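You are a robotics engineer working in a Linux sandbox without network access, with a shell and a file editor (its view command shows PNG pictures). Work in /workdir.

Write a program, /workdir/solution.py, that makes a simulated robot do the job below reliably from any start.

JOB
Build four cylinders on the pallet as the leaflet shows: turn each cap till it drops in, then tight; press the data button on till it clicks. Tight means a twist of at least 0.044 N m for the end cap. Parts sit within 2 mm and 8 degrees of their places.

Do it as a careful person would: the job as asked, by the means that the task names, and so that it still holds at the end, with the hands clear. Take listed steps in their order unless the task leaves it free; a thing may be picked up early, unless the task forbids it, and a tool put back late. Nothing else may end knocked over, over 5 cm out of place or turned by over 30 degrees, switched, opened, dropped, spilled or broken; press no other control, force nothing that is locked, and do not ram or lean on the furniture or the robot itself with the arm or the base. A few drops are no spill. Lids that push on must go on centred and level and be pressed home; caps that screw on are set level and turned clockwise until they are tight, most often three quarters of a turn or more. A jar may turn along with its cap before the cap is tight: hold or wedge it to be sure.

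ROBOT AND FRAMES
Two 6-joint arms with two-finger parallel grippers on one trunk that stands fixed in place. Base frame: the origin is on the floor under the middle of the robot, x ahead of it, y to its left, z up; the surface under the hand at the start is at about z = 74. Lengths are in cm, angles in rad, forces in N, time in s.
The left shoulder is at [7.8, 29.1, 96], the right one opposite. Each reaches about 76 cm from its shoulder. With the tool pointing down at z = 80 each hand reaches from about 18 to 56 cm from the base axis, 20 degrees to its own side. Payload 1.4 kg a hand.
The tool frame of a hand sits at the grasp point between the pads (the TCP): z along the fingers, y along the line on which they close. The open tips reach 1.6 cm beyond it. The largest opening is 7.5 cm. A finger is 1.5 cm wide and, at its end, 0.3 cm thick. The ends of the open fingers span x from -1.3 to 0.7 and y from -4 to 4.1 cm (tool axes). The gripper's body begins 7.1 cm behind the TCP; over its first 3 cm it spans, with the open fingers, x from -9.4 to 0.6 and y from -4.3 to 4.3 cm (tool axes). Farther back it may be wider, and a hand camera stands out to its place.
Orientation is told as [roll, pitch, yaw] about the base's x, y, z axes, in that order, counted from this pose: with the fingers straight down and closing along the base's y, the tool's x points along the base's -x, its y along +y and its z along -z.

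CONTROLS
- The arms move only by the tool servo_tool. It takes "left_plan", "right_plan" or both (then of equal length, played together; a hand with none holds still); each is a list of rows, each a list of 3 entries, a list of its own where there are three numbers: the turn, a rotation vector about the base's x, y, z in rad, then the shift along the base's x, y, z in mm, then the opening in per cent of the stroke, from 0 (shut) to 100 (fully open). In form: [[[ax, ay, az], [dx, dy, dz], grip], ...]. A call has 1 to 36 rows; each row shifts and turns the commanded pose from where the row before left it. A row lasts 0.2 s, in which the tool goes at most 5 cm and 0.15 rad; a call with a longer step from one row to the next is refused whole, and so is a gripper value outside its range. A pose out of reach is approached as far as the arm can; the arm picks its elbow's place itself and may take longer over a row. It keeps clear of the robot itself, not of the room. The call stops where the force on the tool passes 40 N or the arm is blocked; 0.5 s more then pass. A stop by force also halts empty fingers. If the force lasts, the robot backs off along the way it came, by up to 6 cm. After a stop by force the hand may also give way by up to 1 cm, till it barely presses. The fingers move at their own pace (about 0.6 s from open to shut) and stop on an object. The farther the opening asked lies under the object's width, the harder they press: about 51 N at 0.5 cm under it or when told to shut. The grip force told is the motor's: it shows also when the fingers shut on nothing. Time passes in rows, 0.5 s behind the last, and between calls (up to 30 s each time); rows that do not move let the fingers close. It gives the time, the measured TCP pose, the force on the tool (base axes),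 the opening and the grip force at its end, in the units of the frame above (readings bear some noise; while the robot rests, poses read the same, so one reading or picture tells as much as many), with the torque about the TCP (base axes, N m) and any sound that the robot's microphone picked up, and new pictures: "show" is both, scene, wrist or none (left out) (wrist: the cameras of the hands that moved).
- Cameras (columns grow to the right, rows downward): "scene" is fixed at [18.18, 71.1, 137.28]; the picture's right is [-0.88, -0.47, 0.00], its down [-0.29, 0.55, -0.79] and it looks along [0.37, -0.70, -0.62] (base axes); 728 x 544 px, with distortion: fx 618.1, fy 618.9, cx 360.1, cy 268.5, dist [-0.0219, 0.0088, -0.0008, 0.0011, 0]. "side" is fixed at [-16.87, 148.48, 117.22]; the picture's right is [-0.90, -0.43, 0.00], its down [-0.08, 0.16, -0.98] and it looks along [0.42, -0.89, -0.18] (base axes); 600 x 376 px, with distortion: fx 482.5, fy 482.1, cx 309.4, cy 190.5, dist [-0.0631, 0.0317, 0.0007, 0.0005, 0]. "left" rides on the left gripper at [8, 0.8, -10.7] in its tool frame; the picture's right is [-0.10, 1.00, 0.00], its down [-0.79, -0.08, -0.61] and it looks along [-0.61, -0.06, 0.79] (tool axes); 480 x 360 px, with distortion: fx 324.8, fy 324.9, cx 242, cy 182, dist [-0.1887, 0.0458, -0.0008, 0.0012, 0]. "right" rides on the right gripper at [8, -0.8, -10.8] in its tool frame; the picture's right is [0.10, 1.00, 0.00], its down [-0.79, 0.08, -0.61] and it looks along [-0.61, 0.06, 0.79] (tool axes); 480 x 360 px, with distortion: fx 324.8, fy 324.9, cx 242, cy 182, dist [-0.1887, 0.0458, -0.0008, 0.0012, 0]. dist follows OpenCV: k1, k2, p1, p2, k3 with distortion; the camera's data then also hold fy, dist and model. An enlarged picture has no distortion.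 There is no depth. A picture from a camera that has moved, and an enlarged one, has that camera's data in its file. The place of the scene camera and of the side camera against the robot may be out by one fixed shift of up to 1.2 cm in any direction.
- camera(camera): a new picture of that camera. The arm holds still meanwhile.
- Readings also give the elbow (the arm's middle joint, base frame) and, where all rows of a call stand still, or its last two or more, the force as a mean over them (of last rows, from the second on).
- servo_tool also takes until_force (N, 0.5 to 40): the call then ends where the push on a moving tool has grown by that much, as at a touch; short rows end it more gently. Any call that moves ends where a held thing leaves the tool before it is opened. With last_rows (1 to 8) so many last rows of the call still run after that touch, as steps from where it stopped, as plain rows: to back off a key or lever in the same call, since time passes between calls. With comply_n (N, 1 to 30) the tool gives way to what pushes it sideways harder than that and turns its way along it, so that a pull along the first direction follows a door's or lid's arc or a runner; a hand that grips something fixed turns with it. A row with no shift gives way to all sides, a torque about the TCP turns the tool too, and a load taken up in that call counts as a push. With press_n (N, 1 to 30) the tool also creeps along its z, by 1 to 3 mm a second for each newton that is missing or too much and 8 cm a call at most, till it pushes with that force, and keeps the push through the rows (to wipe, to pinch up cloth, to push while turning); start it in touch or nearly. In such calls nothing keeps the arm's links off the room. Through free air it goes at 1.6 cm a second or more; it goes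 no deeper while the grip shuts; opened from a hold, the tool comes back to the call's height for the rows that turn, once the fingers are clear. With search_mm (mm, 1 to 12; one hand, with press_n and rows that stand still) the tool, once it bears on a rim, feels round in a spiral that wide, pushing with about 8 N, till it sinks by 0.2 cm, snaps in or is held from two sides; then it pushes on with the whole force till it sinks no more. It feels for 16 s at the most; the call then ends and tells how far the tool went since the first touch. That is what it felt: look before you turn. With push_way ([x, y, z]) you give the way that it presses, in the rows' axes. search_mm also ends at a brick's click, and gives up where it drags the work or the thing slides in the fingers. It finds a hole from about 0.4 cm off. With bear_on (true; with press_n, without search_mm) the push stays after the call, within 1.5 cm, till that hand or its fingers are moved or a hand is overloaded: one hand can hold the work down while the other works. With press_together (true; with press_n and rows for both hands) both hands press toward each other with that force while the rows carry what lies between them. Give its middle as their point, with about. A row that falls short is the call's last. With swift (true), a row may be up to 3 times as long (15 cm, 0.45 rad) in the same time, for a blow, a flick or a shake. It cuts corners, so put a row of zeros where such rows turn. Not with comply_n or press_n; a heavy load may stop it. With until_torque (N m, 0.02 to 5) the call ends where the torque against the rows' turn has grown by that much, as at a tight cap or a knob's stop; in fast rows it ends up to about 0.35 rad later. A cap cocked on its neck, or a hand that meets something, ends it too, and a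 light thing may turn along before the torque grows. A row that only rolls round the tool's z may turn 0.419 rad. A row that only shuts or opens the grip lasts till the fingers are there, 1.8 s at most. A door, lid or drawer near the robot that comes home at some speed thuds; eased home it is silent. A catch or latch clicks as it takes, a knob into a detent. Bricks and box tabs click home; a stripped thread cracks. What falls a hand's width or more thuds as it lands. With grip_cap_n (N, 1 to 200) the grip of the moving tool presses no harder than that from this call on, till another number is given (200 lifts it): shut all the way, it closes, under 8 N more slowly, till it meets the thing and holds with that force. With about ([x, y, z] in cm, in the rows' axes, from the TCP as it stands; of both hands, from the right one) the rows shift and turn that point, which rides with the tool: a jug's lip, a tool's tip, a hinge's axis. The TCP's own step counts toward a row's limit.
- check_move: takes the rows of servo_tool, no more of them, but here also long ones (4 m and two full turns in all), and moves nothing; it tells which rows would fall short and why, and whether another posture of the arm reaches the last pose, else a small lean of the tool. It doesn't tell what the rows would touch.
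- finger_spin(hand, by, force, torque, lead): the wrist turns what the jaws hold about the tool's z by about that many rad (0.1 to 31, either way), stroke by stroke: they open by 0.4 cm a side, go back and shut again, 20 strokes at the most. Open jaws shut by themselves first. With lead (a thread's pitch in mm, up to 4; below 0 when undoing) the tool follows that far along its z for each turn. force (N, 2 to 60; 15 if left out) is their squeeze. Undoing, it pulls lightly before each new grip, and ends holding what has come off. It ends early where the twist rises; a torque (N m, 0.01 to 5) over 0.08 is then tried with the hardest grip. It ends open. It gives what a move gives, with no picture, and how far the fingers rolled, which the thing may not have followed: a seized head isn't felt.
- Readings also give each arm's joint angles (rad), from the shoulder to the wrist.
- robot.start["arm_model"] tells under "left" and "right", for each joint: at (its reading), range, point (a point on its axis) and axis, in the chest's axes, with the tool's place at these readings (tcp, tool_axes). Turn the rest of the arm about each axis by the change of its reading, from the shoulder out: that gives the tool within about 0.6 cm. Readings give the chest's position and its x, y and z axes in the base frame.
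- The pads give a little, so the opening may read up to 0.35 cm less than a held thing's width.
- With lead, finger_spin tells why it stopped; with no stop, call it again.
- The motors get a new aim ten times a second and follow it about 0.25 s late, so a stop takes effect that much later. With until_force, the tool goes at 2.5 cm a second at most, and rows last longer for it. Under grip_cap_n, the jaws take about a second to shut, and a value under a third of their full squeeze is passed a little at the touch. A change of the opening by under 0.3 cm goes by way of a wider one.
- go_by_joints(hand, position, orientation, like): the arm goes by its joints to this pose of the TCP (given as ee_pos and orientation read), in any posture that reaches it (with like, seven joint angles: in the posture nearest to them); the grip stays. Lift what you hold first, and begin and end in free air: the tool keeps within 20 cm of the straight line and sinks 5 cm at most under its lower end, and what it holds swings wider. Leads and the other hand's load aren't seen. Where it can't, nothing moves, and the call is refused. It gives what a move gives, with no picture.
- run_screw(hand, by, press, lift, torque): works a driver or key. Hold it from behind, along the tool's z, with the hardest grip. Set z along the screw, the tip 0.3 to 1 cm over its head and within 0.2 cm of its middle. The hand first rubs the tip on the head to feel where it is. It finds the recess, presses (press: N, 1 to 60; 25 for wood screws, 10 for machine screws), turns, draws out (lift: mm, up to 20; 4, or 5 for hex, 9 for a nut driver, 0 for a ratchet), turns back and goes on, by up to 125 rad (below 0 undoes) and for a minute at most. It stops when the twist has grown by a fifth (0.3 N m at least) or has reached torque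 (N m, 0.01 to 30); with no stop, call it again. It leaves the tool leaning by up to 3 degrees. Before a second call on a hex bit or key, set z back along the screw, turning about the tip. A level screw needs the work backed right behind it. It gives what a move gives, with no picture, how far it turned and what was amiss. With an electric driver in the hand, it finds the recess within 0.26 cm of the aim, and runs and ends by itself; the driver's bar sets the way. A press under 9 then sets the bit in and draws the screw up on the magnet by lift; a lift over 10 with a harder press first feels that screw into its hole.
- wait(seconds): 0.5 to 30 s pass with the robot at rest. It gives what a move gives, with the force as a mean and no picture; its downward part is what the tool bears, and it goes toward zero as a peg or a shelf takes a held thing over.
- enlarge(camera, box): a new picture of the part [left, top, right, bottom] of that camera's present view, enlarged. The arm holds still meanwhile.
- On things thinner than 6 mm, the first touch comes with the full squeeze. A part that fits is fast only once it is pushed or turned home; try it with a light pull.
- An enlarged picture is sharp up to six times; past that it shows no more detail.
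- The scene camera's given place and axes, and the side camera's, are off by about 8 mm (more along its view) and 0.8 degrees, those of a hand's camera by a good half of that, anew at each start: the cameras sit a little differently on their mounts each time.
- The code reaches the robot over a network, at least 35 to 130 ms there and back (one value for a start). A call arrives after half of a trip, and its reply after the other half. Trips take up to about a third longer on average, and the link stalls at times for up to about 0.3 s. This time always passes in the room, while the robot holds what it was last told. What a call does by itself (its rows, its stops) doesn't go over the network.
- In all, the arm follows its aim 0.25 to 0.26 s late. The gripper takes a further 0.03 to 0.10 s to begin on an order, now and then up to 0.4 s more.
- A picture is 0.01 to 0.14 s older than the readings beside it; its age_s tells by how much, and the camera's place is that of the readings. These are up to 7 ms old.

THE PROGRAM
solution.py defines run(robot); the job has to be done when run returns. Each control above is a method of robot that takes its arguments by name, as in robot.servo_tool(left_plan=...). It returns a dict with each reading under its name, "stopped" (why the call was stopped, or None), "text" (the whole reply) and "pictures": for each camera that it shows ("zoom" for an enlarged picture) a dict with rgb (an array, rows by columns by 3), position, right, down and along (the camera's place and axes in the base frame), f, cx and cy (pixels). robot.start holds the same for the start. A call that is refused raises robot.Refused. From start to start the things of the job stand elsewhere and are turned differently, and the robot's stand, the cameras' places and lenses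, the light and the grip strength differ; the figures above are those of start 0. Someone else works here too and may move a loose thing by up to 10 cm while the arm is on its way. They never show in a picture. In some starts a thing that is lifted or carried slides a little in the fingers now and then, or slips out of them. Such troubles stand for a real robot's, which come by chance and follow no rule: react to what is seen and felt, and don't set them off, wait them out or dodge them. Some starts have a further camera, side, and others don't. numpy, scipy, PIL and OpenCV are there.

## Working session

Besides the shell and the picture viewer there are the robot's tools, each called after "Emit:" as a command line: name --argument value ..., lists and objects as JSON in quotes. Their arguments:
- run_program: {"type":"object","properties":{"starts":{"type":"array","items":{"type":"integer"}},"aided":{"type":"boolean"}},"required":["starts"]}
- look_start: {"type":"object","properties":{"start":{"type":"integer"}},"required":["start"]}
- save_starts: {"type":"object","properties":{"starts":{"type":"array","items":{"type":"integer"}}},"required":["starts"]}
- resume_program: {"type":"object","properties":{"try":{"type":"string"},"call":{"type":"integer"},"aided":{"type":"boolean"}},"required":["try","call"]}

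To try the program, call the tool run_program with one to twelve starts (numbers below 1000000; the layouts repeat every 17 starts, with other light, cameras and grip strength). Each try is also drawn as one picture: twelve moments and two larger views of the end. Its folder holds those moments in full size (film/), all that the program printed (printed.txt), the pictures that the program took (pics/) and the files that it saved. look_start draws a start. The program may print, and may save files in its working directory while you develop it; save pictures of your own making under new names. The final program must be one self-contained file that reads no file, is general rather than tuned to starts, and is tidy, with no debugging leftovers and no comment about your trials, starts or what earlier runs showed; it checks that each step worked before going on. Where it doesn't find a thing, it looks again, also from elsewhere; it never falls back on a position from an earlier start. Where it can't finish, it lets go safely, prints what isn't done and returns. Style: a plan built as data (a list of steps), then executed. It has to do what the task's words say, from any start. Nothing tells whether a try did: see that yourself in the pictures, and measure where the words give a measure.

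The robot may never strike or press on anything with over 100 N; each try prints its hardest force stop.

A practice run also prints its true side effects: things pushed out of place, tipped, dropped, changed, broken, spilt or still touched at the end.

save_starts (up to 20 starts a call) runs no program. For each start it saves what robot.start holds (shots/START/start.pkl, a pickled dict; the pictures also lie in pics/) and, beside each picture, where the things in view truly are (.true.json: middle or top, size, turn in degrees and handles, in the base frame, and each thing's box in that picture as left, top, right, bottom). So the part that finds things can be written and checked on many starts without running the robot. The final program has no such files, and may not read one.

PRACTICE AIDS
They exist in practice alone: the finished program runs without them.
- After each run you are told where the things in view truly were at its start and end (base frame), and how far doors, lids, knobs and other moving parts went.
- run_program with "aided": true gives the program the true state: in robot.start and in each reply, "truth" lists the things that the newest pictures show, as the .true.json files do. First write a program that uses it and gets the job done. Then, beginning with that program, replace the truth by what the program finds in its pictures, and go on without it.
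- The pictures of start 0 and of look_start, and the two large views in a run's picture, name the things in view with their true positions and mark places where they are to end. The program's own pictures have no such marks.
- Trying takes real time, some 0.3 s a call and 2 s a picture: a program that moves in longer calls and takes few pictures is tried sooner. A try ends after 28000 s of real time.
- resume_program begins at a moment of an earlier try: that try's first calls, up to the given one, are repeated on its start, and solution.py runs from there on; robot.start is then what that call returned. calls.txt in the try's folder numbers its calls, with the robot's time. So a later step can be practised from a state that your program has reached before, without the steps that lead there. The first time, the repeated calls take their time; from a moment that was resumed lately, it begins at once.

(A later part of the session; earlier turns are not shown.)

```bash
cd /workdir; cat src/c_hand.py src/d_route.py
```

```text
# --------------------------------------------------------------------------------------- hands

@functools.lru_cache(maxsize=64)
def hand_points(opening, sign):
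    """Balls [x, y, z, radius] in the tool frame that stand for the fingers, body and camera."""
    def line(a, b, count):
        return np.linspace(a, b, count)
    balls = [[[8.7, 0.9 * sign, -11.6, 2.0], [4.0, 0.0, -14.0, 2.0], [-4.4, 0.0, -14.0, 3.8]]]
    for s in (1, -1):
        y = s * (opening / 2 + 0.15)
        balls += [line([0.45, y, 1.45, 0.15], [0.3, y + s * 0.3, -1.1, 0.35], 5),
                  line([0.3, y + s * 0.3, -1.1, 0.35], [-0.2, y + s * 1.9, -6.4, 0.9], 6),
                  line([-0.55, y, 1.45, 0.15], [-4.7, y + s * 0.2, -3.0, 0.4], 8),
                  line([-4.7, y + s * 0.2, -3.0, 0.4], [-8.9, y + s * 0.4, -5.4, 0.6], 5),
                  line([0.0, s * 3.7, -7.7, 0.7], [-8.8, s * 3.7, -7.7, 0.7], 6)]
    return np.vstack(balls + [line([-8.8, -3.0, -7.7, 0.7], [-8.8, 3.0, -7.7, 0.7], 4)])


def linkage(model, angles):
    """The tool's pose at these joint angles, by the robot's arm model, and its Jacobian."""
    chain, axes, points = Pose(), [], []
    for joint, angle in zip(JOINTS, angles):
        axis, point = unit(np.array(model["axis"][joint])), np.array(model["point"][joint])
        axes.append(chain.R @ axis)
        points.append(chain @ point)
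        chain = chain @ Pose().turned(rot(axis * (angle - model["at"][joint])), point)
    tool = chain @ Pose(model["tcp"], rot(rotvec(np.transpose(model["tool_axes"]))))
    return tool, np.vstack([np.cross(axes, tool.p - points).T, np.transpose(axes)])


def grasp_pose(kind, place, yaw, lean):
    """The tool's pose with a part that stands at the place between the fingertips."""
    axes = tool_axes(yaw, lean)
    pinch = [0.3 * np.clip(lean / 0.35, -1, 1), 0.0, TIP_Z]
    return Pose(place + UP * (kind.height - kind.bite) - axes @ pinch, axes)


def backed_off(pose, distance):
    return pose.shifted(distance * unit(UP - pose.axis))


def rows_between(a, b, pace):
    """Rows of (turn, shift) that lead from one pose to the other at `pace` cm a row."""
    turn, shift = rotvec(b.R @ a.R.T), b.p - a.p
    if not (norm(shift) < 60.0 and TABLE - 12.0 < b.p[2] < TABLE + 40.0):
        raise Trouble("an arm was about to leave its work space")
    count = int(max(norm(shift) / pace, norm(turn) / min(0.08 * pace, 0.14))) + 1
    return [(turn / count, shift / count)] * count


class Hand(Eye):
    """An arm with its gripper and camera. Its pose is the reading, put right by what it sees."""

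    def __init__(self, robot, side):
        super().__init__(robot, side)
        self.sign = 1.0 if side == "left" else -1.0
        self.base = np.array(robot.start["chest position"]) + [6.0, 30.0 * self.sign, 0.0]
        self.model = robot.start["arm_model"][side]
        self.skew, self.sag, self.mount = np.eye(3), 0.0, Pose()
        self.load = 0.0                        # the force with which it is told to press down
        self.clicked = False                   # whether a click was heard as it moved
        self.note(robot.start)
        self.mount = self.told_mount = self.pose.inv() @ told_pose(robot.start["pictures"][side])
        self.locate(self.reading)
        self.opening = self.width
        self.kind, self.grip = None, None      # what it holds, and its pose in the tool frame

    def note(self, reply):
        self.reply = reply
        self.width = reply[f"{self.name}_grip_width"]
        self.clicked |= any(sound in str(reply.get("heard")) for sound in ("click", "snap"))
        axes = Rotation.from_euler("xyz", reply[f"{self.name}_orientation"]).as_matrix() @ DOWNWARD
        self.locate(Pose(reply[f"{self.name}_ee_pos"], axes))

    def locate(self, reading):
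        self.reading = reading
        self.pose = Pose(reading.p + UP * self.sag, reading.R @ self.skew)
        self.camera = self.pose @ self.mount

    def viewpoint(self, picture):
        self.locate(told_pose(picture) @ self.told_mount.inv())    # the arm may have settled since
        return self.camera

    @property
    def part(self):
        return self.pose @ self.grip

    def fingers(self):
        return [solid(self.pose @ body, 0.04) for side in (1, -1) for body in finger_corners(side, self.width)]

    def solids(self):
        beam = solid(list(itertools.product(*zip(*BEAM))), 0.3)
        return self.fingers() + [beam] + ([self.kind.hull(self.part, 0.04)] if self.kind else [])

    def level(self, seen, z):
        turn = turn_onto(seen.axis, UP)
        upright = seen.turned(turn, self.pose.p)
        self.skew = rot(rotvec(self.skew @ self.pose.R.T @ turn @ self.pose.R))
        self.sag += z - upright.p[2]
        self.locate(self.reading)
        return upright.shifted(UP * (z - upright.p[2]))

    def reaches(self, pose, spare=0.0):
        """Whether the joints can take the tool there, with `spare` cm of the arm's length left."""
        wrist = pose @ [-4.4, 0.0, -16.65] - self.base
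        out = unit(wrist * [1, 1, 0])
        lean = np.arctan2(pose.axis @ out, -pose.axis[2])
        far = wrist @ out - 2.0 - 7.38 * np.sin(lean)
        high = wrist[2] + 7.38 * np.cos(lean)
        span = np.hypot(far, high)
        if not 14.0 < span < 51.4 - spare:
            return False
        forearm = np.arctan2(high, far) - np.arccos((span ** 2 + 25.23 ** 2 - 26.4 ** 2) / (2 * span * 25.23))
        roll = wrap(yaw_and_lean(pose.R)[0] - bearing(out))
        return bool(forearm - lean < 0.22 - 0.03 * spare and abs(roll) < 1.85)

    def polar(self, pose):
        """A pose as distance from the arm's axis, bearing, height, yaw beyond the bearing, lean."""
        out = pose.p - self.base
        yaw, lean = yaw_and_lean(pose.R)
        return np.array([norm(out[:2]), bearing(out), pose.p[2], wrap(yaw - bearing(out)), lean])

    def from_polar(self, far, angle, z, yaw, lean):
        return Pose(self.base * [1, 1, 0] + far * heading(angle) + z * UP, tool_axes(angle + yaw, lean))

    def mirrored(self, far, angle, z, yaw, lean):
        """This hand's counterpart of a pose of the left hand."""
        return self.from_polar(far, self.sign * angle, z, self.sign * yaw, lean)

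    def send(self, rows, **options):
        """Plays rows of (turn, shift in cm); returns why they were stopped, or None."""
        grip = float(np.clip(100 * self.opening / STROKE, 0, 100))
        for first in range(0, len(rows), 36):
            plan = [[[float(a) for a in turn], [10 * float(d) for d in shift], grip]
                    for turn, shift in rows[first:first + 36]]
            self.note(self.robot.servo_tool(**{f"{self.name}_plan": plan}, **options))
            if self.reply["stopped"]:
                break
        return self.reply["stopped"]

    def move(self, *goals, pace=3.0):
        """Goes through the poses in straight lines, at `pace` cm a row."""
        way = (self.pose,) + goals
        stopped = self.send([row for a, b in zip(way, way[1:]) for row in rows_between(a, b, pace)])
        if stopped:
            raise Trouble(f"the {self.name} arm was stopped: {stopped}")

    def dip(self, goal, rise, fall):
        """Rises, moves as from here to the goal, and comes down, always from the same side.

        Coming the same way each time leaves the joints' friction the same, so small moves are true.
        """
        out = unit((self.pose.p - self.base) * [1, 1, 0])
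        top = goal.shifted(UP * rise)
        self.move(self.pose.shifted(UP * rise), top.shifted(0.3 * (np.cross(UP, out) - out)),
                  top.shifted(-0.4 * UP), top.shifted(-fall * UP), pace=0.7)

    def settle(self, goal):
        """Comes down to a pose that is near, and puts right what the soft joints leave over."""
        self.move(goal, pace=0.8)
        for slack in (0.2, 0.25, 0.3, 0.35, 0.4):
            off = self.pose.p - goal.p
            say("grasp err", off)
            if norm(off[:2]) > slack or off[2] < -0.7 * slack:
                self.dip(goal, 1.8, 1.6)
            elif off[2] > 0.5 * slack:
                self.move(self.pose.shifted(-UP * min(off[2], 0.6)), pace=0.4)
            else:
                return True
        return False

    def aim(self, goal, load):
        """Where to send the soft arm so that the fingertips, held at the goal, press with the load."""
        angles = np.array(self.reply[f"{self.name}_joint angles"])[JOINTS]
        tool, jacobian = linkage(self.model, angles)
        wanted = Pose(tool.p + goal.p - self.pose.p, goal.R @ self.pose.R.T @ tool.R)
        for _ in range(5):
            miss = np.r_[wanted.p - tool.p, rotvec(wanted.R @ tool.R.T)]
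            angles = angles + np.clip(np.linalg.lstsq(jacobian, miss, rcond=None)[0], -0.3, 0.3)
            tool, jacobian = linkage(self.model, angles)
        wrench = -load * np.r_[UP, np.cross(TIP_Z * goal.axis, UP)]
        sprung, _ = linkage(self.model, angles + jacobian.T @ wrench / STIFFNESS)
        return Pose(goal.p + sprung.p - tool.p, sprung.R @ tool.R.T @ goal.R)

    def press(self, *stages, pace=0.6, **options):
        """Goes through (pose, load) stages, pressing straight down; returns why it stopped, or None."""
        way = [self.aim(*stage) for stage in ((self.pose, self.load),) + stages]
        stopped = self.send([row for a, b in zip(way, way[1:]) for row in rows_between(a, b, pace)],
                            **options)
        self.load = 0.0 if stopped else stages[-1][1]
        return stopped

    def rise(self, height):
        """Takes any load off, and goes straight up."""
        self.press((self.pose, 0.0), (self.pose.shifted(UP * height), 0.0), pace=0.8)

    def rest(self, rows=1, **options):
        return self.send([(np.zeros(3), np.zeros(3))] * rows, **options)

    def open(self, width, **options):
        self.opening = width
        self.rest(2, **options)

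    def way_point(self, far, angle, z, yaw, lean):
        """A pose on the way: clear of the beam and the shoulder, leaning as much as its reach asks for."""
        far = max(far, (BEAM[1][0] + 3.0 - self.base[0]) / max(np.cos(angle), 0.3),
                  np.interp(z, [93.0, 99.0], [21.5 + 9.0 * lean, 0.0]))
        poses = [self.from_polar(far, angle, z, yaw, lean + more) for more in np.arange(0.0, 0.6, 0.05)]
        return next((pose for pose in poses if self.reaches(pose, 0.5)), poses[0])

    def travel(self, goal, opening=None):
        """Goes up, draws in, swings round, reaches out and comes down to the goal."""
        a, b = self.polar(self.pose), self.polar(goal)
        way = []
        if norm((goal.p - self.pose.p)[:2]) > 5.0 or abs(a[3] - b[3]) > 0.6:
            near = min(a[0], b[0], 44.0 if abs(a[1] - b[1]) > 0.12 else np.inf)
            stops = [a, np.r_[a[:2], max(a[2], CRUISE), a[3:]],
                     np.r_[min(a[0], near), a[1], max(a[2], CRUISE), a[3], min(a[4], max(b[4], 0.3))],
                     np.r_[min(b[0], near), b[1], max(b[2], CRUISE), b[3], min(b[4], max(a[4], 0.3))],
                     np.r_[b[:2], max(b[2], CRUISE), b[3:]]]
            for start, end in zip(stops, stops[1:]):
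                count = int(np.abs((end - start) * [1, start[0], 1, 25, 25]).max() / 7 + 0.99)
                way += [self.way_point(*stop) for stop in np.linspace(start, end, count + 1)[1:]]
        self.opening = self.opening if opening is None else opening
        self.move(*way, goal, pace=3.0)
        if norm(goal.p - self.pose.p) > 0.9 and self.reply[f"{self.name}_force"][2] < 8.0:
            self.move(goal)
        if norm(goal.p - self.pose.p) > 2.0:
            raise Trouble(f"the {self.name} arm did not get where it was sent")

    def find_fingers(self):
        """Learns where the camera sits from the fingers' outlines at two openings."""
        views = []
        for width in (7.0, 2.0):
            self.open(width)
            shot = self.look((self.pose @ [0.6, 0.0, 0.0], 0.375 * self.width + 1.7))
            shot.camera = self.mount
            views.append((shot, shot.rgb, lambda eye, w=self.width: finger_outline(w), lambda pose: []))
        match = Match(Pose())
        for reach in (0.7, 0.2):
            match = fit(views, match.pose, Pose(), [0.5, 0.5, 0.5, 0.005, 0.005, 0.005], reach)
        if match.good(0.6):
            self.mount = match.pose.inv() @ self.mount
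            self.locate(self.reading)
        return match.good(0.6)

    def find_part(self, kind, place, others=()):
        """The pose of a part of this kind on the table near the place, and not one of the others."""
        for balls, reach in (([kind.ball(place, 2.5)], 3.5), ([], 13.0)):
            shot = self.look(*balls)
            near = [spot for spot in candidates(shot, kind, around(place, reach))
                    if all(norm(spot - other) > min(2.5, norm(spot - place)) for other in others)]
            for other in sorted(near, key=lambda spot: norm(spot - place))[:4] + [place] * len(balls):
                match = self.examine(shot, kind, other, 0.6)
                if match:
                    return self.level(match.pose, TABLE)
        return None

    def grasp(self, kind, seen, yaw, lean):
        """Closes in on a part that was seen from the hover, grips and lifts it; False if it is gone."""
        gap = kind.bite + 0.9
        self.move(backed_off(grasp_pose(kind, seen.p, yaw, lean), gap), pace=1.2)
        shot = self.look(kind.ball(seen.p, 0.6))
        match = fit_part(shot, kind, seen, [0.3, 0.3, 0.3, 0.02, 0.02, 1.0], 0.5, self.solids())
        if not match.good():
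            self.move(backed_off(self.pose, HOVER - gap), pace=1.2)
            return False
        seen = self.level(match.pose, seen.p[2])
        goal = grasp_pose(kind, seen.p, yaw, lean)
        if not self.settle(goal):
            raise Trouble(f"the fingers did not get round the {kind.name}")
        self.opening = 0.0
        self.rest(6, grip_cap_n=kind.squeeze)
        self.kind, self.grip = kind, self.pose.inv() @ seen
        self.move(backed_off(self.pose, 2.5), pace=1.0)
        self.check_hold()
        return True

    def holds(self):
        return self.kind is not None and -0.5 < self.width - self.kind.width < 0.4

    def check_hold(self, shot=None, solids=()):
        """Makes sure that the part is still held, and sees how it lies in the fingers."""
        kind = self.kind
        if not self.holds():
            raise Trouble(f"the {kind.name} is not in the fingers")
        shot = shot or self.look(kind.ball(self.part.p, 0.6))
        match, pinch = Match(self.part), self.pose @ (UP * TIP_Z)
        for radius, pivot in [(0.3, 0.0)] + [(0.9, 0.15 * step) for step in (0, 1, -1, 2, -2, 3, -3)]:
            if not match.good(0.7 if pivot == 0.0 else 0.6):       # it may have slid or pivoted
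                guess = self.part.turned(rot(pivot * self.pose.R[:, 1]), pinch)
                match = max(match, fit_part(shot, kind, guess, [radius] * 3 + [0.06, 0.06, 1.0], radius,
                                            self.fingers() + list(solids)), key=lambda m: m.quality)
        if not match.good(0.45):
            raise Trouble(f"the {kind.name} is not seen in the fingers")
        self.grip = self.pose.inv() @ match.pose
        say("grip", self.grip @ (UP * (kind.height - kind.bite)), self.grip.axis, self.width)

    def placing(self, point):
        """The tool's pose at which the held part stands upright on the point."""
        part = self.part
        return self.pose.turned(turn_onto(part.axis, UP), part.p).shifted(point - part.p)

    def release(self):
        gap = 0.55 if self.kind is SPRING else 1.0         # wider, the tips could catch in the barrel
        self.opening, self.kind = self.width + gap, None
        self.rest(4)


# -------------------------------------------------------------------------------------- routes

LEANS = np.arange(-0.6, 0.81, 0.1)
SWINGS = np.arange(-1.75, 1.76, 0.25)      # the hand's yaw beyond the line from its shoulder
SWEEP = np.array([0.78, 0.26, -0.26, -0.78])   # the yaws at which a cap is tried on its barrel
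GAPE = 1.6                                 # how much wider than a part the fingers open for it


@dataclass(eq=False)
class Loose:
    """A part that stands on the table."""
    kind: Kind
    place: np.ndarray


@dataclass
class Carry:
    """One hand takes a part at one yaw and puts it down at another; its lean stays the same."""
    cost: float
    hand: Hand
    lean: float
    take: float
    put: float
    to: np.ndarray


def box_distance(points, low, high):
    beyond = np.maximum(np.subtract(low, points), np.subtract(points, high))
    return np.linalg.norm(beyond.clip(0.0), axis=-1) + beyond.max(-1).clip(None, 0.0)


class Room:
    """What a hand has to keep clear of: the robot, the pallet, the parts and the next work places."""

    def __init__(self, middle, pallet, filled, loose):
        self.middle, self.pallet, self.known = middle, pallet, {}
        posts = [[*part.place[:2], part.kind.radius, TABLE + part.kind.height] for part in loose]
        posts += [[*(pallet @ np.r_[centre, 0.0])[:2], parts[0].radius, PLATE + parts[-1].seat + parts[-1].height]
                  for centre, parts in zip(POCKETS + ((0.0, 0.0),), filled) if parts]
        self.posts = np.reshape(posts, (-1, 4))

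    def clearance(self, hand, pose, opening, at):
        """The least gap about the hand, leaving out what stands at the point that it works on."""
        balls = hand_points(opening, hand.sign)
        points, radii = pose @ balls[:, :3], balls[:, 3]
        posts = self.posts[np.linalg.norm(self.posts[:, :2] - at[:2], axis=1) > 1.5, None]
        aside = np.linalg.norm(points[:, :2] - posts[..., :2], axis=-1) - posts[..., 2]
        gaps = [box_distance(points, *BEAM) - 1.0,
                np.linalg.norm((points - hand.base)[:, :2], axis=1) - 8.0,
                np.where(balls[:, 2] < -5.0, points[:, 2] - TABLE - 1.0, np.inf),
                *box_distance(np.stack([aside, points[:, 2] - posts[..., 3]], -1), -np.inf, 0.0)]
        if at[2] < TABLE + 1.0:
            half = np.r_[np.add(PLATE_HALF, 0.1), 0.0]
            gaps.append(box_distance(self.pallet.inv() @ points, -half - 5.0 * UP, half))
        return float((np.min(gaps, axis=0) - radii).min())

    def trespass(self, hand, pose, opening):
        """How much of the hand is low beyond the tapes, where other people's things stand."""
        balls = hand_points(opening, hand.sign)
        points = pose @ balls[:, :3]
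        depth = np.minimum(np.abs(points[:, 1] - self.middle) - STATION - 0.5, TABLE + 7.5 - points[:, 2])
        return float((depth + balls[:, 3]).clip(0.0, 2.0).mean())

    def strain(self, hand, kind, place, swing, lean):
        """How awkward it is to hold the part at the place in this way; infinite where it can't be."""
        yaw = bearing(place - hand.base) + swing
        pose = grasp_pose(kind, place, yaw, lean)
        on_table = place[2] < TABLE + 1.0
        above = backed_off(pose, HOVER) if on_table else pose.shifted(UP * 3.0)
        if not (hand.reaches(pose, 0.8) and hand.reaches(above, 0.3)):
            return np.inf
        gap = min(self.clearance(hand, pose, kind.width + GAPE, place),
                  self.clearance(hand, above, kind.width + GAPE, place) - 0.7)
        if on_table and place[0] > self.pallet.p[0] + 4.0:     # the leaflet may lean right behind it
            body = pose @ np.array([[-9.4, -4.3, -7.1], [-9.4, 4.3, -7.1]]) - place
            gap = min(gap, max(0.3, (3.5 + 0.3 * body[:, 2] - body[:, 0]).min()))
        sight_line = np.linspace(place, above @ hand.mount.p, 12)
        gap = min(gap, box_distance(sight_line, *BEAM).min() - 0.5 * kind.radius - 0.3)
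        if gap < 0.1:
            return np.inf
        return (0.35 * swing ** 2 + 2.0 * max(0.0, 1.4 - gap) ** 2
                + 4.0 * self.trespass(hand, pose, kind.width + GAPE))

    def best_yaws(self, hand, kind, place):
        """For each lean, the least strain and the yaw that has it."""
        key = hand.name, kind.name, tuple(place)
            if kind is CAP and place[2] > TABLE + 1.0:
                best = [(max(self.strain(hand, kind, place, swing, lean) for swing in SWEEP), SWEEP[0])
                        for lean in LEANS]
            else:
                best = [min((self.strain(hand, kind, place, swing, lean), swing) for swing in SWINGS)
                        for lean in LEANS]
            self.known[key] = [(strain, bearing(place - hand.base) + swing) for strain, swing in best]

    def carries(self, hands, kind, start, end):
        """The ways to take a part from one place to another, the best first."""
        ways = []
        for hand in hands:
            takes, puts = self.best_yaws(hand, kind, start), self.best_yaws(hand, kind, end)
            for lean, (first, take), (second, put) in zip(LEANS, takes, puts):
                steep = 12.0 if end[2] > TABLE + 1.0 else 4.0
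                cost = first + second + abs(lean - 0.2) + steep * max(0.0, lean - 0.35) ** 2
                ways.append(Carry(cost + 0.01 * norm(end - hand.base), hand, lean, take, put, end))
        return sorted((way for way in ways if way.cost < np.inf), key=lambda way: way.cost)

    def free_spots(self, places, near, most=3):
        """Open spots between the given places on the table, not far from a point."""
        spots = []
        for a, b in itertools.combinations_with_replacement(places, 2):
            spot = (a + b) / 2
            room = min([norm(spot[:2] - post[:2]) - post[2] for post in self.posts]
                       + [box_distance((self.pallet.inv() @ spot)[:2], -np.array(PLATE_HALF), PLATE_HALF)])
            if room > 4.0 and 24.0 < spot[0] < self.pallet.p[0] + 4.0 and abs(spot[1] - self.middle) < 23.0:
                spots.append((norm(spot - near) - 3.0 * min(room, 7.0), len(spots), spot))
        chosen = []
        for *_, spot in sorted(spots):
            if len(chosen) < most and all(norm(spot - other) > 7.0 for other in chosen):
                chosen.append(spot)
        return chosen
```

```bash
cd /workdir; cat src/e_job.py
```

```text
# ----------------------------------------------------------------------------------------- job

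# Poses of the left hand as Hand.polar gives them; those of the right hand are their mirror images.
PARK = (19.0, 0.55, 100.0, -0.25, 0.19)
LOOKOUTS = ((24.0, -0.45, 100.0, 0.0, 0.3), (24.0, -0.7, 101.0, 0.0, -0.05),
            (20.0, 0.0, 101.0, 0.0, 0.0), (38.0, -0.3, 99.0, 0.0, 0.3), (38.0, -0.8, 97.0, 0.0, 0.15))
TIGHT = 0.044                              # N m
ATTEMPTS = 3


class Job:
    """What is known of the table, and the moves that the steps of the plan are made of."""

    def __init__(self, robot):
        self.hands = [Hand(robot, side) for side in ("left", "right")]
        self.scene = Eye(robot, "scene")
        self.pallet, self.middle = None, None          # the pallet's pose; the y of the work place
        self.filled = [[] for _ in range(PIN + 1)]     # the kinds that sit at each place
        self.loose = []
        self.stands = []                               # wherever a part has stood on the table
        self.mirages = []                              # sightings that a closer look did not bear out
        self.busy = None                               # the hand that is not parked

    # ---- finding things

    def missing(self):
        """The kinds of which more are needed than are known."""
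        known = [part.kind for part in self.loose] + sum(self.filled, [hand.kind for hand in self.hands])
        return [kind for kind in KINDS if known.count(kind) < kind.count]

    def viewpoints(self):
        """Yields cameras, each after it has got a new view of the table."""
        for lookout in LOOKOUTS:
            for hand in sorted(self.hands, key=lambda hand: hand is not self.busy):
                self.take_over(hand)
                hand.travel(hand.mirrored(*lookout), None if hand.kind else STROKE)
                yield hand
            if lookout is LOOKOUTS[0]:
                self.take_over(None)
                yield self.scene

    def survey(self, enough):
        """Looks for the pallet and the missing parts from one viewpoint after another."""
        found = False
        for eye in self.viewpoints():
            pallet = self.find_pallet(eye)
            if pallet and not found:
                self.pallet, found = pallet, True
            if found:                      # all cameras' sightings are lined up by the pallet
                self.scan(eye, self.pallet.p - (pallet or self.pallet).p)
                if enough():
                    return
        if not found:
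            raise Trouble("the pallet was not found")

    def find_pallet(self, eye):
        """The pallet's pose as this camera sees it, or None."""
        area, facing = ((around(self.pallet.p, 16.0), self.pallet.R[:, 0]) if self.pallet
                        else (WORK_AREA, heading(0.0)))
        match = eye.find_pallet(eye.look(), self.filled, area, facing)
        return eye.level(match.pose, PLATE) if match.good() else None

    def scan(self, eye, shift):
        """Goes over the camera's view piece by piece and notes the missing parts that it shows."""
        tried = []
        area = [(max(WORK_AREA[0][0], self.pallet.p[0] - 32.0), self.pallet.p[0] + 27.0),
                (self.pallet.p[1] - 48.0, self.pallet.p[1] + 48.0)]
        for middle in itertools.product((0.5, 0.2, 0.8), repeat=2):
            if not self.missing():
                break
            shot = eye.enlarge(eye.size * middle, 0.4 * eye.size[0])
            for kind in self.missing():
                for place in candidates(shot, kind, area):
                    if any(other is kind and norm(place - seen) < 1.5 for other, seen in tried):
                        continue
                    tried.append((kind, place))
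                    match = None if self.is_known(kind, place + shift) else eye.examine(shot, kind, place, 1.0)
                    if match and not self.is_known(kind, eye.grounded(match.pose.p) + shift):
                        self.note(kind, eye.grounded(match.pose.p) + shift)

    def is_known(self, kind, place):
        """Whether a sighting is on the pallet, at a known part, or has twice proved false."""
        on_pallet = (np.abs((self.pallet.inv() @ place)[:2]) < PLATE_HALF).all()
        known = any(norm((part.place - place)[:2]) < (3.2 if part.kind is kind else 2.0) for part in self.loose)
        return on_pallet or known or sum(other is kind and norm((seen - place)[:2]) < 3.2
                                         for other, seen in self.mirages) > 1

    def note(self, kind, place):
        self.loose.append(Loose(kind, place))
        self.stands.append(place)
        return self.loose[-1]

    def spot(self, place, height):
        """The point at this height over the plate in the middle of a pocket, or on the pin."""
        return self.pallet @ np.r_[(POCKETS + ((0.0, 0.0),))[place], height]

    def track_pallet(self, hand, *balls):
        """Fits the pallet anew in the view of a hand that is over it; returns a picture of the balls."""
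        shots = [hand.look()] + ([hand.look(*balls)] if balls else [])
        spread = [0.5, 0.5, 0.3, 0.01, 0.01, 0.02]
        match = fit_pallet(shots[:1], self.filled, self.pallet, spread, 0.35, hand.solids())
        if not match.good(0.7):
            match = max(match, pallet_near(shots[0], self.filled, self.pallet, hand.solids()),
                        key=lambda m: m.quality)
        if not match.good(0.6):
            raise Trouble("the pallet is not where it was")
        if balls:
            match = fit_pallet(shots, self.filled, match.pose, spread, 0.15, hand.solids())
        self.pallet = hand.level(match.pose, PLATE)
        shots[-1].camera = hand.camera
        return shots[-1]

    def surround(self, place, kind):
        """What hides the lower edges of a part that sinks into its place."""
        rim = 1.45 if self.filled[place][:1] not in ([], [kind]) else -0.12
        return [drum(Pose(self.spot(place, 0.0)), 3.0, -3.0, 1.7 if kind is CAP else rim)]

    def sight(self, hand, place):
        """Looks at a place and at the held part; returns the place's middle at the plate's height."""
        kind = hand.kind
        shot = self.track_pallet(hand, (self.spot(place, 0.8), 2.8), kind.ball(hand.part.p, 0.5))
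        hand.check_hold(shot, self.surround(place, kind))
        middle = self.spot(place, 0.0)
        if self.filled[place]:
            base = Pose(self.spot(place, -POCKET_DEPTH))
            match = fit_part(shot, self.filled[place][0], base, [0.1, 0.1, 0.1, 0.005, 0.005, 1.0], 0.15,
                             hand.solids() + [drum(self.pallet, 20.0, -3.0, 0.0)])
            if match.good(0.6):
                middle = match.pose.p + UP * POCKET_DEPTH
        return middle

    # ---- carrying

    def take_over(self, hand):
        """Makes this hand the one that works; the other is parked."""
        if self.busy not in (None, hand):
            self.busy.travel(self.busy.mirrored(*PARK))
        self.busy = hand

    def room(self):
        return Room(self.middle, self.pallet, self.filled, self.loose)

    def choose(self, kind, place):
        """The part for this place and its carries, leaving the other places parts that suit them."""
        if not any(part.kind is kind for part in self.loose):
            self.survey(lambda: any(part.kind is kind for part in self.loose))
        parts = [part for part in self.loose if part.kind is kind]
        if not parts:
            raise Trouble(f"no {kind.name} was found")
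        room = self.room()
        places = [place] + [step.place for step in PLAN if step.kind is kind and step.place != place
                            and kind not in self.filled[step.place]]
        ends = [self.spot(other, kind.seat) for other in places[:len(parts)]]
        costs = [[min([way.cost for way in room.carries(self.hands, kind, part.place, end)] + [4.0])
                  for part in parts] for end in ends]
        part = parts[linear_sum_assignment(costs)[1][0]]
        routes = [[way] for way in room.carries(self.hands, kind, part.place, ends[0])[:1]]
        if not routes or routes[0][0].cost > 2.0:
            for spot in room.free_spots(self.stands, (part.place + ends[0]) / 2):
                routes += [[first, second] for first in room.carries(self.hands, kind, part.place, spot)[:1]
                           for second in room.carries(self.hands, kind, spot, ends[0])[:1]]
        if not routes:
            raise Trouble(f"no way was found to carry the {kind.name}")
        return part, min(routes, key=lambda route: route[-1].cost + 0.3 * route[0].cost + 0.8 * len(route))

    def fetch(self, kind, place):
        """Brings a part of this kind to well above the place; returns the hand that holds it."""
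        for _ in range(ATTEMPTS + 2):
            part, route = self.choose(kind, place)
            for way in route:
                if not self.pick(way, part):
                    break
                if way is route[-1]:
                    above = self.spot(place, max(kind.mouth + 2.0, 3.6))
                    way.hand.travel(grasp_pose(kind, above, way.put, way.lean))
                    self.track_pallet(way.hand)
                    return way.hand
                part = self.set_down(way.hand, way.to, way.put, way.lean)
        raise Trouble(f"the {kind.name} could not be taken")

    def pick(self, way, part):
        """Takes the part; False if it stands elsewhere now, so that its carry has to be planned anew."""
        hand, kind = way.hand, part.kind
        self.take_over(hand)
        hand.travel(backed_off(grasp_pose(kind, part.place, way.take, way.lean), HOVER), kind.width + GAPE)
        self.loose.remove(part)
        for _ in range(2):
            seen = hand.find_part(kind, part.place, [other.place for other in self.loose if other.kind is kind])
            if seen and norm(seen.p - part.place) > 3.0:
                self.note(kind, seen.p)
                return False
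            if seen and hand.grasp(kind, seen, way.take, way.lean):
                return True
        self.mirages.append((kind, part.place))
        raise Trouble(f"the {kind.name} is not where it was seen")

    def set_down(self, hand, spot, yaw, lean):
        """Stands the held part on the table and notes it there."""
        kind = hand.kind
        hand.travel(backed_off(grasp_pose(kind, spot, yaw, lean), HOVER))
        hand.check_hold()
        for height in (1.2, -0.3):
            hand.move(hand.placing(spot + UP * height), pace=1.0)
        place = np.r_[hand.part.p[:2], TABLE]
        hand.release()
        hand.move(backed_off(hand.pose, HOVER), pace=1.5)
        seen = hand.find_part(kind, place)
        if seen is None:
            raise Trouble(f"the {kind.name} was lost in setting it down")
        return self.note(kind, seen.p)

    def put_aside(self, hand):
        """Stands the held part on an open spot that the hand can reach as it holds it."""
        room, lean = self.room(), yaw_and_lean(hand.placing(hand.part.p).R)[1]
        ways = [(room.strain(hand, hand.kind, spot, swing, lean), swing, tuple(spot))
                for spot in room.free_spots(self.stands, hand.pose.p, 8) for swing in SWINGS]
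        strain, swing, spot = min(ways, default=(np.inf, 0.0, None))
        if strain == np.inf:
            raise Trouble(f"no room was found to put the {hand.kind.name} down")
        self.set_down(hand, np.array(spot), bearing(spot - hand.base) + swing, lean)

    # ---- fitting

    def offset(self, hand, place):
        """How far the held part is from just meeting the rim of its place, by a new look."""
        middle = self.sight(hand, place)
        return hand.part.p - middle - UP * hand.kind.mouth

    def try_in(self, hand, place, tries, turn=0.0):
        """Centres the held part just over its place and lowers it, so many times at the most.

        Returns whether it has gone in; if not, it is left clear of the rim.
        """
        kind, clear, swing = hand.kind, 0.4, 1.2
        depth = kind.mouth - kind.let_go
        off, bias, sunk = self.offset(hand, place), np.zeros(3), 0.0
        for _ in range(tries):
            for slack in np.arange(0.07, 0.2, 0.015):
                goal = hand.part.p + (UP * clear - off - bias) * (0.7 if norm((off + bias)[:2]) < 0.15 else 1.0)
                hand.dip(hand.placing(goal).turned(rot(UP * turn), goal), swing + sunk, swing)
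                off, turn, sunk = self.offset(hand, place), 0.0, 0.0
                say("hover", kind.name, off, np.degrees(hand.part.axis[:2]), bias)
                if norm((off + bias)[:2]) < slack and hand.part.tilt < 0.04:
                    break
            sunk = max(off[2] + bias[2] + depth, 0.0)
            hand.move(hand.pose.shifted(-UP * sunk), pace=0.4)
            height = self.offset(hand, place)
            say("peck", kind.name, height, np.degrees(hand.part.axis[:2]), tr(hand.part.p))
            height = height[2]
            if height + bias[2] < -0.4 * depth:
                return True
            if kind is not SPRING:         # resting on the rim, it shows how far off its distance is judged
                ray = hand.part.p - hand.camera.p
                bias = 0.3 * bias - 0.7 * height * ray / ray[2]
        hand.move(hand.pose.shifted(UP * (sunk + 0.9)), pace=0.8)
        return False

    def let_go(self, hand, place):
        """Opens the fingers from the part that has gone in, and draws them away."""
        self.filled[place].append(hand.kind)
        hand.release()
        hand.move(hand.pose.shifted(UP * 3.0), pace=0.8)

    def attend(self, place):
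        """Has a hand over a place that is filled; returns it, with the yaw and the lean that suit it."""
        kind = self.filled[place][-1]
        home = self.spot(place, kind.seat)
        ways = self.room().carries(self.hands, kind, home, home)
        if not ways:
            raise Trouble(f"the {kind.name} is out of reach")
        way = min(ways, key=lambda way: way.cost - (way.hand is self.busy))
        self.take_over(way.hand)
        way.hand.travel(grasp_pose(kind, home + UP * (kind.bite + 3.0), way.put, way.lean), kind.span)
        self.track_pallet(way.hand)
        return way.hand, way.put, way.lean

    def inspect(self, hand, place):
        """The pose of the last part of a place, and how high it stands over its seat."""
        kind = self.filled[place][-1]
        shot = self.track_pallet(hand, (self.spot(place, 1.1), 2.9))
        home = Pose(self.spot(place, kind.seat))
        solids = hand.solids() + self.surround(place, kind)
        match = max((fit_part(shot, kind, home.shifted(UP * height), [0.1, 0.1, 0.4, 0.04, 0.04, 1.0], 0.5, solids)
                     for height in np.arange(0.0, kind.mouth - kind.seat + 0.35, 0.7)), key=lambda m: m.weight)
        say("inspect", kind.name, match.pose.p - home.p, np.degrees(match.pose.axis[:2]), match.quality, match.samples, tr(home.p))
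        if not match.good(0.5):
            raise Trouble(f"the {kind.name} is not seen on its place")
        return match.pose, match.pose.p[2] - home.p[2] + kind.radius * max(0.0, match.pose.tilt - 0.03)

    def bear_on(self, hand, place, yaw, lean, load):
        """Presses both fingertips on the last part of a place; returns their pose and its top."""
        kind, axes = self.filled[place][-1], tool_axes(yaw, lean)
        tips = axes @ [np.interp(lean, [-0.05, 0.05], [TIP_FAR, TIP_NEAR]), 0.0, TIP_Z + 0.05]
        top = self.inspect(hand, place)[0] @ (UP * kind.height)
        hand.dip(Pose(top + UP * 0.8 - tips, axes), 1.2, 1.2)
        top = self.inspect(hand, place)[0] @ (UP * kind.height)
        touch = Pose(top - tips, axes)
        hand.press((touch.shifted(UP * 0.5), 0.0), (touch, 0.0), (touch, load))
        say("pressed", load, hand.pose.p - touch.p, hand.reply[hand.name + "_force"], extra(hand))
        return touch, top

    def push(self, place, load):
        """Presses on the last part of a place; returns how high it then stands over its seat."""
        hand, yaw, lean = self.attend(place)
        self.bear_on(hand, place, yaw, lean, load)
        hand.rise(2.5)
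        return self.inspect(hand, place)[1]

    def stroke(self, hand, place, lean, load, **options):
        """Presses both fingertips on the cap and turns them clockwise; returns why that stopped."""
        yaw = bearing(self.spot(place, 0.0) - hand.base) + 0.5
        touch, top = self.bear_on(hand, place, yaw, lean, load)
        arc = [touch.turned(rot(-UP * angle), top) for angle in np.linspace(0.2, 1.0, 5)]
        stopped = hand.press(*((pose, load) for pose in arc), pace=0.9, **options)
        say("turned", np.degrees(yaw - yaw_and_lean(hand.pose.R)[0]), hand.pose.p - arc[-1].p, hand.reply[hand.name + "_force"], hand.reply[hand.name + "_wrist_torque"], tr(top), stopped)
        hand.rise(2.5)
        return stopped

    # ---- the steps

    def prepare(self, step):
        for hand in self.hands:
            hand.travel(hand.mirrored(*PARK))
            if not (hand.find_fingers() or hand.find_fingers()):
                print(f"the {hand.name} hand's fingers were not made out; its camera is taken as given")
        self.pallet = self.find_pallet(self.scene)
        aside = station_middle(self.scene.look(), self.pallet) - self.pallet.p[1] if self.pallet else 0.0
        self.survey(lambda: not self.missing())
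        self.middle = self.pallet.p[1] + aside

    def set_in(self, step):
        kind, place = step.kind, step.place
        if kind in self.filled[place]:
            hand = self.attend(place)[0]
        else:
            hand = self.fetch(kind, place)
            swings = np.r_[SWEEP, (SWEEP[:0:-1] + SWEEP[-2::-1]) / 2, SWEEP] if kind is CAP else SWEEP[[0, 0]]
            if not any(self.try_in(hand, place, 1 if kind is CAP else 4, turn)
                       for turn in np.diff(swings, prepend=SWEEP[0])):
                raise Trouble(f"the {kind.name} would not go in")
            self.let_go(hand, place)
        play = 0.15 + 0.25 * (kind.mouth - kind.seat)
        if self.inspect(hand, place)[1] > play and self.push(place, 5.0) > play:
            raise Trouble(f"the {kind.name} does not sit home")

    def press_home(self, step):
        for load in (10.0, 18.0, 26.0):
            if self.push(step.place, load) < 0.1 and any(hand.clicked for hand in self.hands):
                return
        raise Trouble("the data button did not click")

    def tighten(self, step):
        hand, _, lean = self.attend(step.place)
        for load in (7.0, 10.0):
            self.stroke(hand, step.place, lean, load)
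        self.stroke(hand, step.place, lean, 14.0, until_torque=0.06)
        self.inspect(hand, step.place)

    # ---- going through the plan

    def recover(self):
        """After trouble: gets the working hand clear and empty, and looks the table over again."""
        hand = self.busy
        if hand is not None:
            if not hand.holds():
                hand.kind, hand.opening = None, max(hand.opening, hand.width + 1.0)
            hand.rest(3)
            hand.rise(np.clip(CRUISE - hand.pose.p[2], 0.0, 5.0))
        self.survey(lambda: not self.missing())
        for hand in self.hands:
            if hand.kind:
                self.take_over(hand)
                self.put_aside(hand)

    def carry_out(self, step):
        """Does a step, recovering from trouble a few times; returns the last trouble, or None."""
        trouble = None
        for _ in range(ATTEMPTS):
            try:
                if trouble:
                    self.recover()
                return step.action(self, step)
            except Trouble as raised:
                trouble = raised
                print(f"{step}: {trouble}")
                say("TROUBLE", trouble)
        return trouble


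@dataclass(frozen=True)
class Step:
    action: object
    kind: Kind = None
    place: int = None

    def __str__(self):
        if self.kind is None:
            return "find the pallet and the parts"
        return f"{self.kind.name} on the pin" if self.place == PIN else f"{self.kind.name} at pocket {self.place + 1}"


BARRELS = (WIDE_BARREL, WIDE_BARREL, NARROW_BARREL, NARROW_BARREL)
PISTONS = (LARGE_PISTON, LARGE_PISTON, SMALL_PISTON, SMALL_PISTON)
FAR_FIRST = (0, 2, 3, 1)
PLAN = ([Step(Job.prepare), Step(Job.set_in, BUTTON, PIN), Step(Job.press_home, BUTTON, PIN)]
        + [Step(Job.set_in, BARRELS[pocket], pocket) for pocket in FAR_FIRST]
        + [Step(Job.set_in, PISTONS[pocket], pocket) for pocket in FAR_FIRST]
        + [Step(Job.set_in, SPRING, pocket) for pocket in FAR_FIRST]
        + [Step(action, CAP, pocket) for pocket in FAR_FIRST for action in (Job.set_in, Job.tighten)])
```

```bash
cd /workdir; cat dev.py y1.py build.py; cat an6.py offline.py ed.py
```

```text
# ======================================================================= DEVELOPMENT ONLY
import pickle, base64, time, sys
class Watchdog(BaseException): pass
class Dev:
    most = 300; longest = 1500; began = time.monotonic()
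    calls = CALL0; t = 0.0; log = open("log.txt", "w"); snaps = {}; fits = []; robot = None; truth = None
def f2(v, n=2): return str(np.round(np.asarray(v, float), n).tolist()).replace(" ", "")
def say(*a, loud=False):
    line = f"[{Dev.calls} {Dev.t:.0f}s] " + " ".join(f2(x) if isinstance(x, (np.ndarray, float, np.floating)) else str(x) for x in a)
    Dev.log.write(line + "\n"); Dev.log.flush()
    if loud: print(line)
class Logged:
    def __init__(s, robot): s.r = robot; s.start = robot.start; s.Refused = robot.Refused; Dev.truth = robot.start.get("truth")
    def __getattr__(s, name):
        def call(**kw):
            if Dev.calls - CALL0 > Dev.most or time.monotonic() - Dev.began > Dev.longest: raise Watchdog("WATCHDOG")
            r = getattr(s.r, name)(**kw); Dev.calls += 1; Dev.t = r.get("t", Dev.t); Dev.truth = r.get("truth", Dev.truth)
            for h in ("left", "right"):
                if h + "_plan" in kw or kw.get("hand") == h:
                    p = kw.get(h + "_plan", [[[0] * 3] * 3]); extra = [l for l in r["text"].split("\n") if not l.startswith(("t:", "left_", "right_", "chest", "left j", "right j", "truth"))]
                    say("   ", h[0], len(p), "d", np.sum([x[1] for x in p], 0) / 10, "w", np.sum([x[0] for x in p], 0), "->", f2(r[h + "_ee_pos"]), "F", f2(r.get(h + "_mean force", r[h + "_force"]), 1), "T", f2(r[h + "_wrist_torque"]),
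                        "g", r[h + "_grip_width"], r[h + "_grasp_force"], {k: v for k, v in kw.items() if "plan" not in k} or "", " | ".join(extra)[:400])
            if name == "enlarge": r["pictures"]["zoom"]["call"] = Dev.calls
            return r
        return call
_shot_init = Shot.__init__
def _si(s, picture, camera): _shot_init(s, picture, camera); s.call = picture.get("call", 0)
Shot.__init__ = _si
def overlay(shot, name, *items, k=2):
    im = cv2.resize(shot.rgb, None, fx=k, fy=k).astype(np.uint8)[:, :, ::-1].copy()
    for outline, pose, solids, image in items:
        pts, px, n, c = visible_part(shot, outline, pose, solids)
        if len(px):
            d = nearest_edges(shot.rgb if image is None else image, px, n, c, 2.5)
            for a, e in zip(px, d): cv2.circle(im, tuple(int(q) for q in (a * k + (k - 1) / 2).round()), k, (255, 255, 0) if abs(e) < 1.1 else (255, 0, 255), -1)
    cv2.imwrite(f"o{shot.call:03d}_{name}.jpg", im)
_fit_part, _fit_pallet = fit_part, fit_pallet
def fit_part(shot, kind, guess, spread, radius, solids=()):
    m = _fit_part(shot, kind, guess, spread, radius, solids)
    say("  fit", shot.call, kind.name, m.pose.p, "moved", m.pose.p - guess.p, "tilt", f2(np.degrees(m.pose.axis[:2]), 1), "q", m.quality, m.samples)
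    Dev.fits.append(dict(call=shot.call, kind=kind.name, cam=(shot.camera.p, shot.camera.R), pose=(m.pose.p, m.pose.R), guess=(guess.p, guess.R), spread=spread, radius=radius, solids=list(solids), q=m.quality))
    if OVERLAYS: overlay(shot, kind.name.replace(" ", "_"), (kind.outline(m.pose.inv() @ shot.camera.p), m.pose, kind.solids(m.pose) + list(solids), None if kind.edges else shot.wire(m.pose.p)))
    return m
def fit_pallet(shots, filled, guess, spread, reach, solids=()):
    m = _fit_pallet(shots, filled, guess, spread, reach, solids); shot = shots[0]
    say("  fit", shot.call, "pallet", m.pose.p, "moved", m.pose.p - guess.p, "yaw", np.degrees(bearing(m.pose.R[:, 0])), "tilt", f2(np.degrees(m.pose.axis[:2]), 1), "q", m.quality, m.samples)
    Dev.fits.append(dict(call=shot.call, kind="pallet", cam=(shot.camera.p, shot.camera.R), pose=(m.pose.p, m.pose.R), guess=(guess.p, guess.R), spread=spread, radius=reach, solids=list(solids), q=m.quality, filled=[[k.name for k in f] for f in filled]))
    if OVERLAYS: overlay(shot, "pallet", (pallet_outline(filled, m.pose.inv() @ shot.camera.p), m.pose, pallet_solids(m.pose, filled) + list(solids), None))
    return m
def _pack(o):
    if isinstance(o, Kind): return ("K", o.name)
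    if isinstance(o, Hand): return int(o.name == "right")
    if isinstance(o, Pose): return ("P", o.p, o.R)
    if isinstance(o, list): return [_pack(x) for x in o]
    if isinstance(o, tuple): return ("T", [_pack(x) for x in o])
    if isinstance(o, dict): return {k: _pack(v) for k, v in o.items() if k not in ("robot", "reply", "hands", "scene") and not callable(v)}
    if o.__class__.__name__ == "Loose": return ("L", _pack(dict(o.__dict__)))
    return o
def _unpack(o):
    if isinstance(o, tuple):
        if o[0] == "K": return next(k for k in KINDS if k.name == o[1])
        if o[0] == "P": return Pose(o[1], o[2])
        if o[0] == "L": return Loose(**_unpack(o[1]))
        return tuple(_unpack(x) for x in o[1])
    if isinstance(o, list): return [_unpack(x) for x in o]
    if isinstance(o, dict): return {k: _unpack(v) for k, v in o.items()}
    return o
def snap(job, label=""):
    Dev.snaps[Dev.calls] = (label, _pack(dict(job.__dict__)), [_pack(dict(h.__dict__)) for h in job.hands], _pack(dict(job.scene.__dict__))); say("SNAP", label)
    pickle.dump(Dev.snaps, open("snaps.pkl", "wb")); pickle.dump(Dev.fits, open("fits.pkl", "wb"))
def restore(cls, robot):
    label, j, hs, sc = pickle.loads(base64.b64decode(STATE))
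    job = cls.__new__(cls); job.__dict__.update(_unpack(j)); job.hands = []
    for d in hs:
        h = Hand.__new__(Hand); h.__dict__.update(_unpack(d)); h.robot = robot; job.hands.append(h)
    job.scene = Eye.__new__(Eye); job.scene.__dict__.update(_unpack(sc)); job.scene.robot = robot
    job.busy = None if job.busy is None else job.hands[job.busy]
    r = robot.r.wait(seconds=0.5); Dev.calls += 1
    for h in job.hands: h.note(r)
    return job, label
def things():
    T = Dev.truth or []; return T['things'] if isinstance(T, dict) else T
def tr(near):
    return ' '.join(f"{t['name'].split()[-1]} z{t['centre'][2]} y{t['yaw']:.0f} t{t['tilt']}" for t in things() if norm(np.array(t['centre'][:2]) - near[:2]) < 2.9 and t['centre'][2] > 77 and ('cap' in t['name'] or 'barrel' in t['name']))
def extra(h): return ' | '.join(l for l in h.reply['text'].split('\n') if not l.startswith(("t:", "left_", "right_", "chest", "left j", "right j", "truth")))[:250]
_level = Hand.level
def _lv(h, seen, z):
    r = _level(h, seen, z); q = h.reply[h.name + "_joint angles"]
    say("  level", h.name[0], "q", f2(q, 3), "skew", f2(np.degrees(rotvec(h.skew)), 2), "sag", h.sag, "P" if z == PLATE else "T"); return r
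Hand.level = _lv
LAST=23
def run(robot):
    robot=Logged(robot); Dev.most=2600; Dev.longest=3300
    job,first=restore(Job,robot) if STATE else (Job(robot),0)
    try:
        for n in range(first,LAST):
            snap(job,n); say('STEP',n,PLAN[n])
            t=job.carry_out(PLAN[n])
            if t: say('GAVE UP',n,PLAN[n],t,loud=True); break
            if n==0: say('pallet',job.pallet.p,job.middle,[k.name for k in job.missing()],' '.join(f"{p.kind.name[:3]}{f2(p.place[:2],0)}" for p in job.loose))
        else: snap(job,LAST)
    finally: say('real',time.monotonic()-Dev.began,'cpu',time.process_time(),loud=True); pickle.dump(Dev.fits, open("fits.pkl", "wb"))
"""build.py final | build.py exp.py [RUN CALL] [noov]"""
import sys,glob,pickle,base64
src=''.join(open(f).read() for f in sorted(glob.glob('/workdir/src/[a-z]_*.py')))
open('/workdir/solution.py','w').write('def run(robot): print("BUILD FAILED")\n'); a=sys.argv[1:]
ov='noov' not in a; a=[x for x in a if x!='noov']
if a[0]!='final':
    state,call='',0
    if len(a)>1:
        S=pickle.load(open(glob.glob(f'/workdir/runs/{a[1]}*/snaps.pkl')[0],'rb')); call=int(a[2]); state=base64.b64encode(pickle.dumps(S[call])).decode(); print('resume',S[call][0])
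    src+=f'\nSTATE="{state}"\nCALL0={call}\nOVERLAYS={ov}\n'+open('/workdir/dev.py').read()+open(a[0]).read()
compile(src,'s','exec'); open('/workdir/solution.py','w').write(src)
exec(open('offline.py').read())
import sys
ims=[]
for a in sys.argv[1:]:
    r,c,i=a.split(':'); c=int(c); F=fits_of(r)
    f=[x for x in F if x['call']==c and x['kind']=='end cap'][int(i)]; kind=KN[f['kind']]
    s=shot_of(r,f); S=Pose(*f['pose']); px=s.project(S@(UP*.5)); k=125/s.scale(S.p)
    im=cv2.resize(s.rgb,None,fx=k,fy=k,interpolation=cv2.INTER_CUBIC).clip(0,255).astype(np.uint8)[:,:,::-1].copy()
    pts,p2,n,cu=visible_part(s,kind.outline(S.inv()@s.camera.p),S,f['solids']); d=nearest_edges(s.rgb,p2,n,cu,2.5)
    for q,e in zip(p2,d): cv2.circle(im,tuple(int(v) for v in (q*k+(k-1)/2).round()),2,(255,255,0) if abs(e)<1.1 else (255,0,255),-1)
    x,y=(px*k).astype(int); im=cv2.copyMakeBorder(im,400,400,400,400,0)[y+400-240:y+400+240,x+400-300:x+400+300][::-1,::-1].copy()
    cv2.putText(im,f"{a[4:]} q{f['q']:.2f}",(5,25),0,.8,(0,255,255),2); ims.append(im)
ims+=[ims[0]*0]*(-len(ims)%3)
cv2.imwrite('m.png',np.vstack([np.hstack(ims[i:i+3]) for i in range(0,len(ims),3)]))
"""helpers to use src/ offline"""
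import glob,json,pickle,os
src=''.join(open(f).read() for f in sorted(glob.glob('/workdir/src/[a-z]_*.py')))
exec(compile(src,'src','exec'))
def pic(run,n):
    f=glob.glob(f'{run}/pics/{n:03d}_*.json')[0]; p=json.load(open(f)); p['rgb']=cv2.imread(f[:-4]+'png')[:,:,::-1]; return p
def campose(p):
    u,_,v=np.linalg.svd(np.array([p[a] for a in ('right','down','along')]).T); return Pose(p['position'],u@v)
def draw(shot,outline,pose,solids=(),image=None,k=2):
    im=cv2.resize(shot.rgb,None,fx=k,fy=k).astype(np.uint8)[:,:,::-1].copy()
    pts,px,n,c=visible_part(shot,outline,pose,solids)
    if len(px):
        d=nearest_edges(shot.rgb if image is None else image,px,n,c,2.5)
        for a,e in zip(px,d): cv2.circle(im,tuple(int(q) for q in (a*k+(k-1)/2).round()),k,(255,255,0) if abs(e)<1.1 else (255,0,255),-1)
    return im
def rundir(r): return glob.glob(f'/workdir/runs/{r}*')[0]
@functools.lru_cache(None)
def picmap(r):
    d=rundir(r); calls=[int(l.split()[0]) for l in open(d+'/calls.txt') if l.split()[-1]=='enlarge']; pics=sorted(glob.glob(d+'/pics/*_zoom.json'),key=lambda f:int(os.path.basename(f).split('_')[0]))
    return dict(zip(calls[::-1],pics[::-1]))
def shot_of(r,F):
    f=picmap(r)[F['call']]; p=json.load(open(f)); p['rgb']=cv2.imread(f[:-4]+'png')[:,:,::-1]; return Shot(p,Pose(*F['cam']))
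def fits_of(r): return pickle.load(open(rundir(r)+'/fits.pkl','rb'))
KN={k.name:k for k in KINDS}
def sub(f,a,b):
    s=open(f).read(); assert s.count(a)==1,(f,a,s.count(a)); open(f,'w').write(s.replace(a,b))
def between(f,a,b,new):
    s=open(f).read(); i=s.index(a); j=s.index(b,i); open(f,'w').write(s[:i]+new+s[j:])
A,B,C,D,J=['/workdir/src/'+x for x in ('a_base.py','b_vision.py','c_hand.py','d_route.py','e_job.py')]
```

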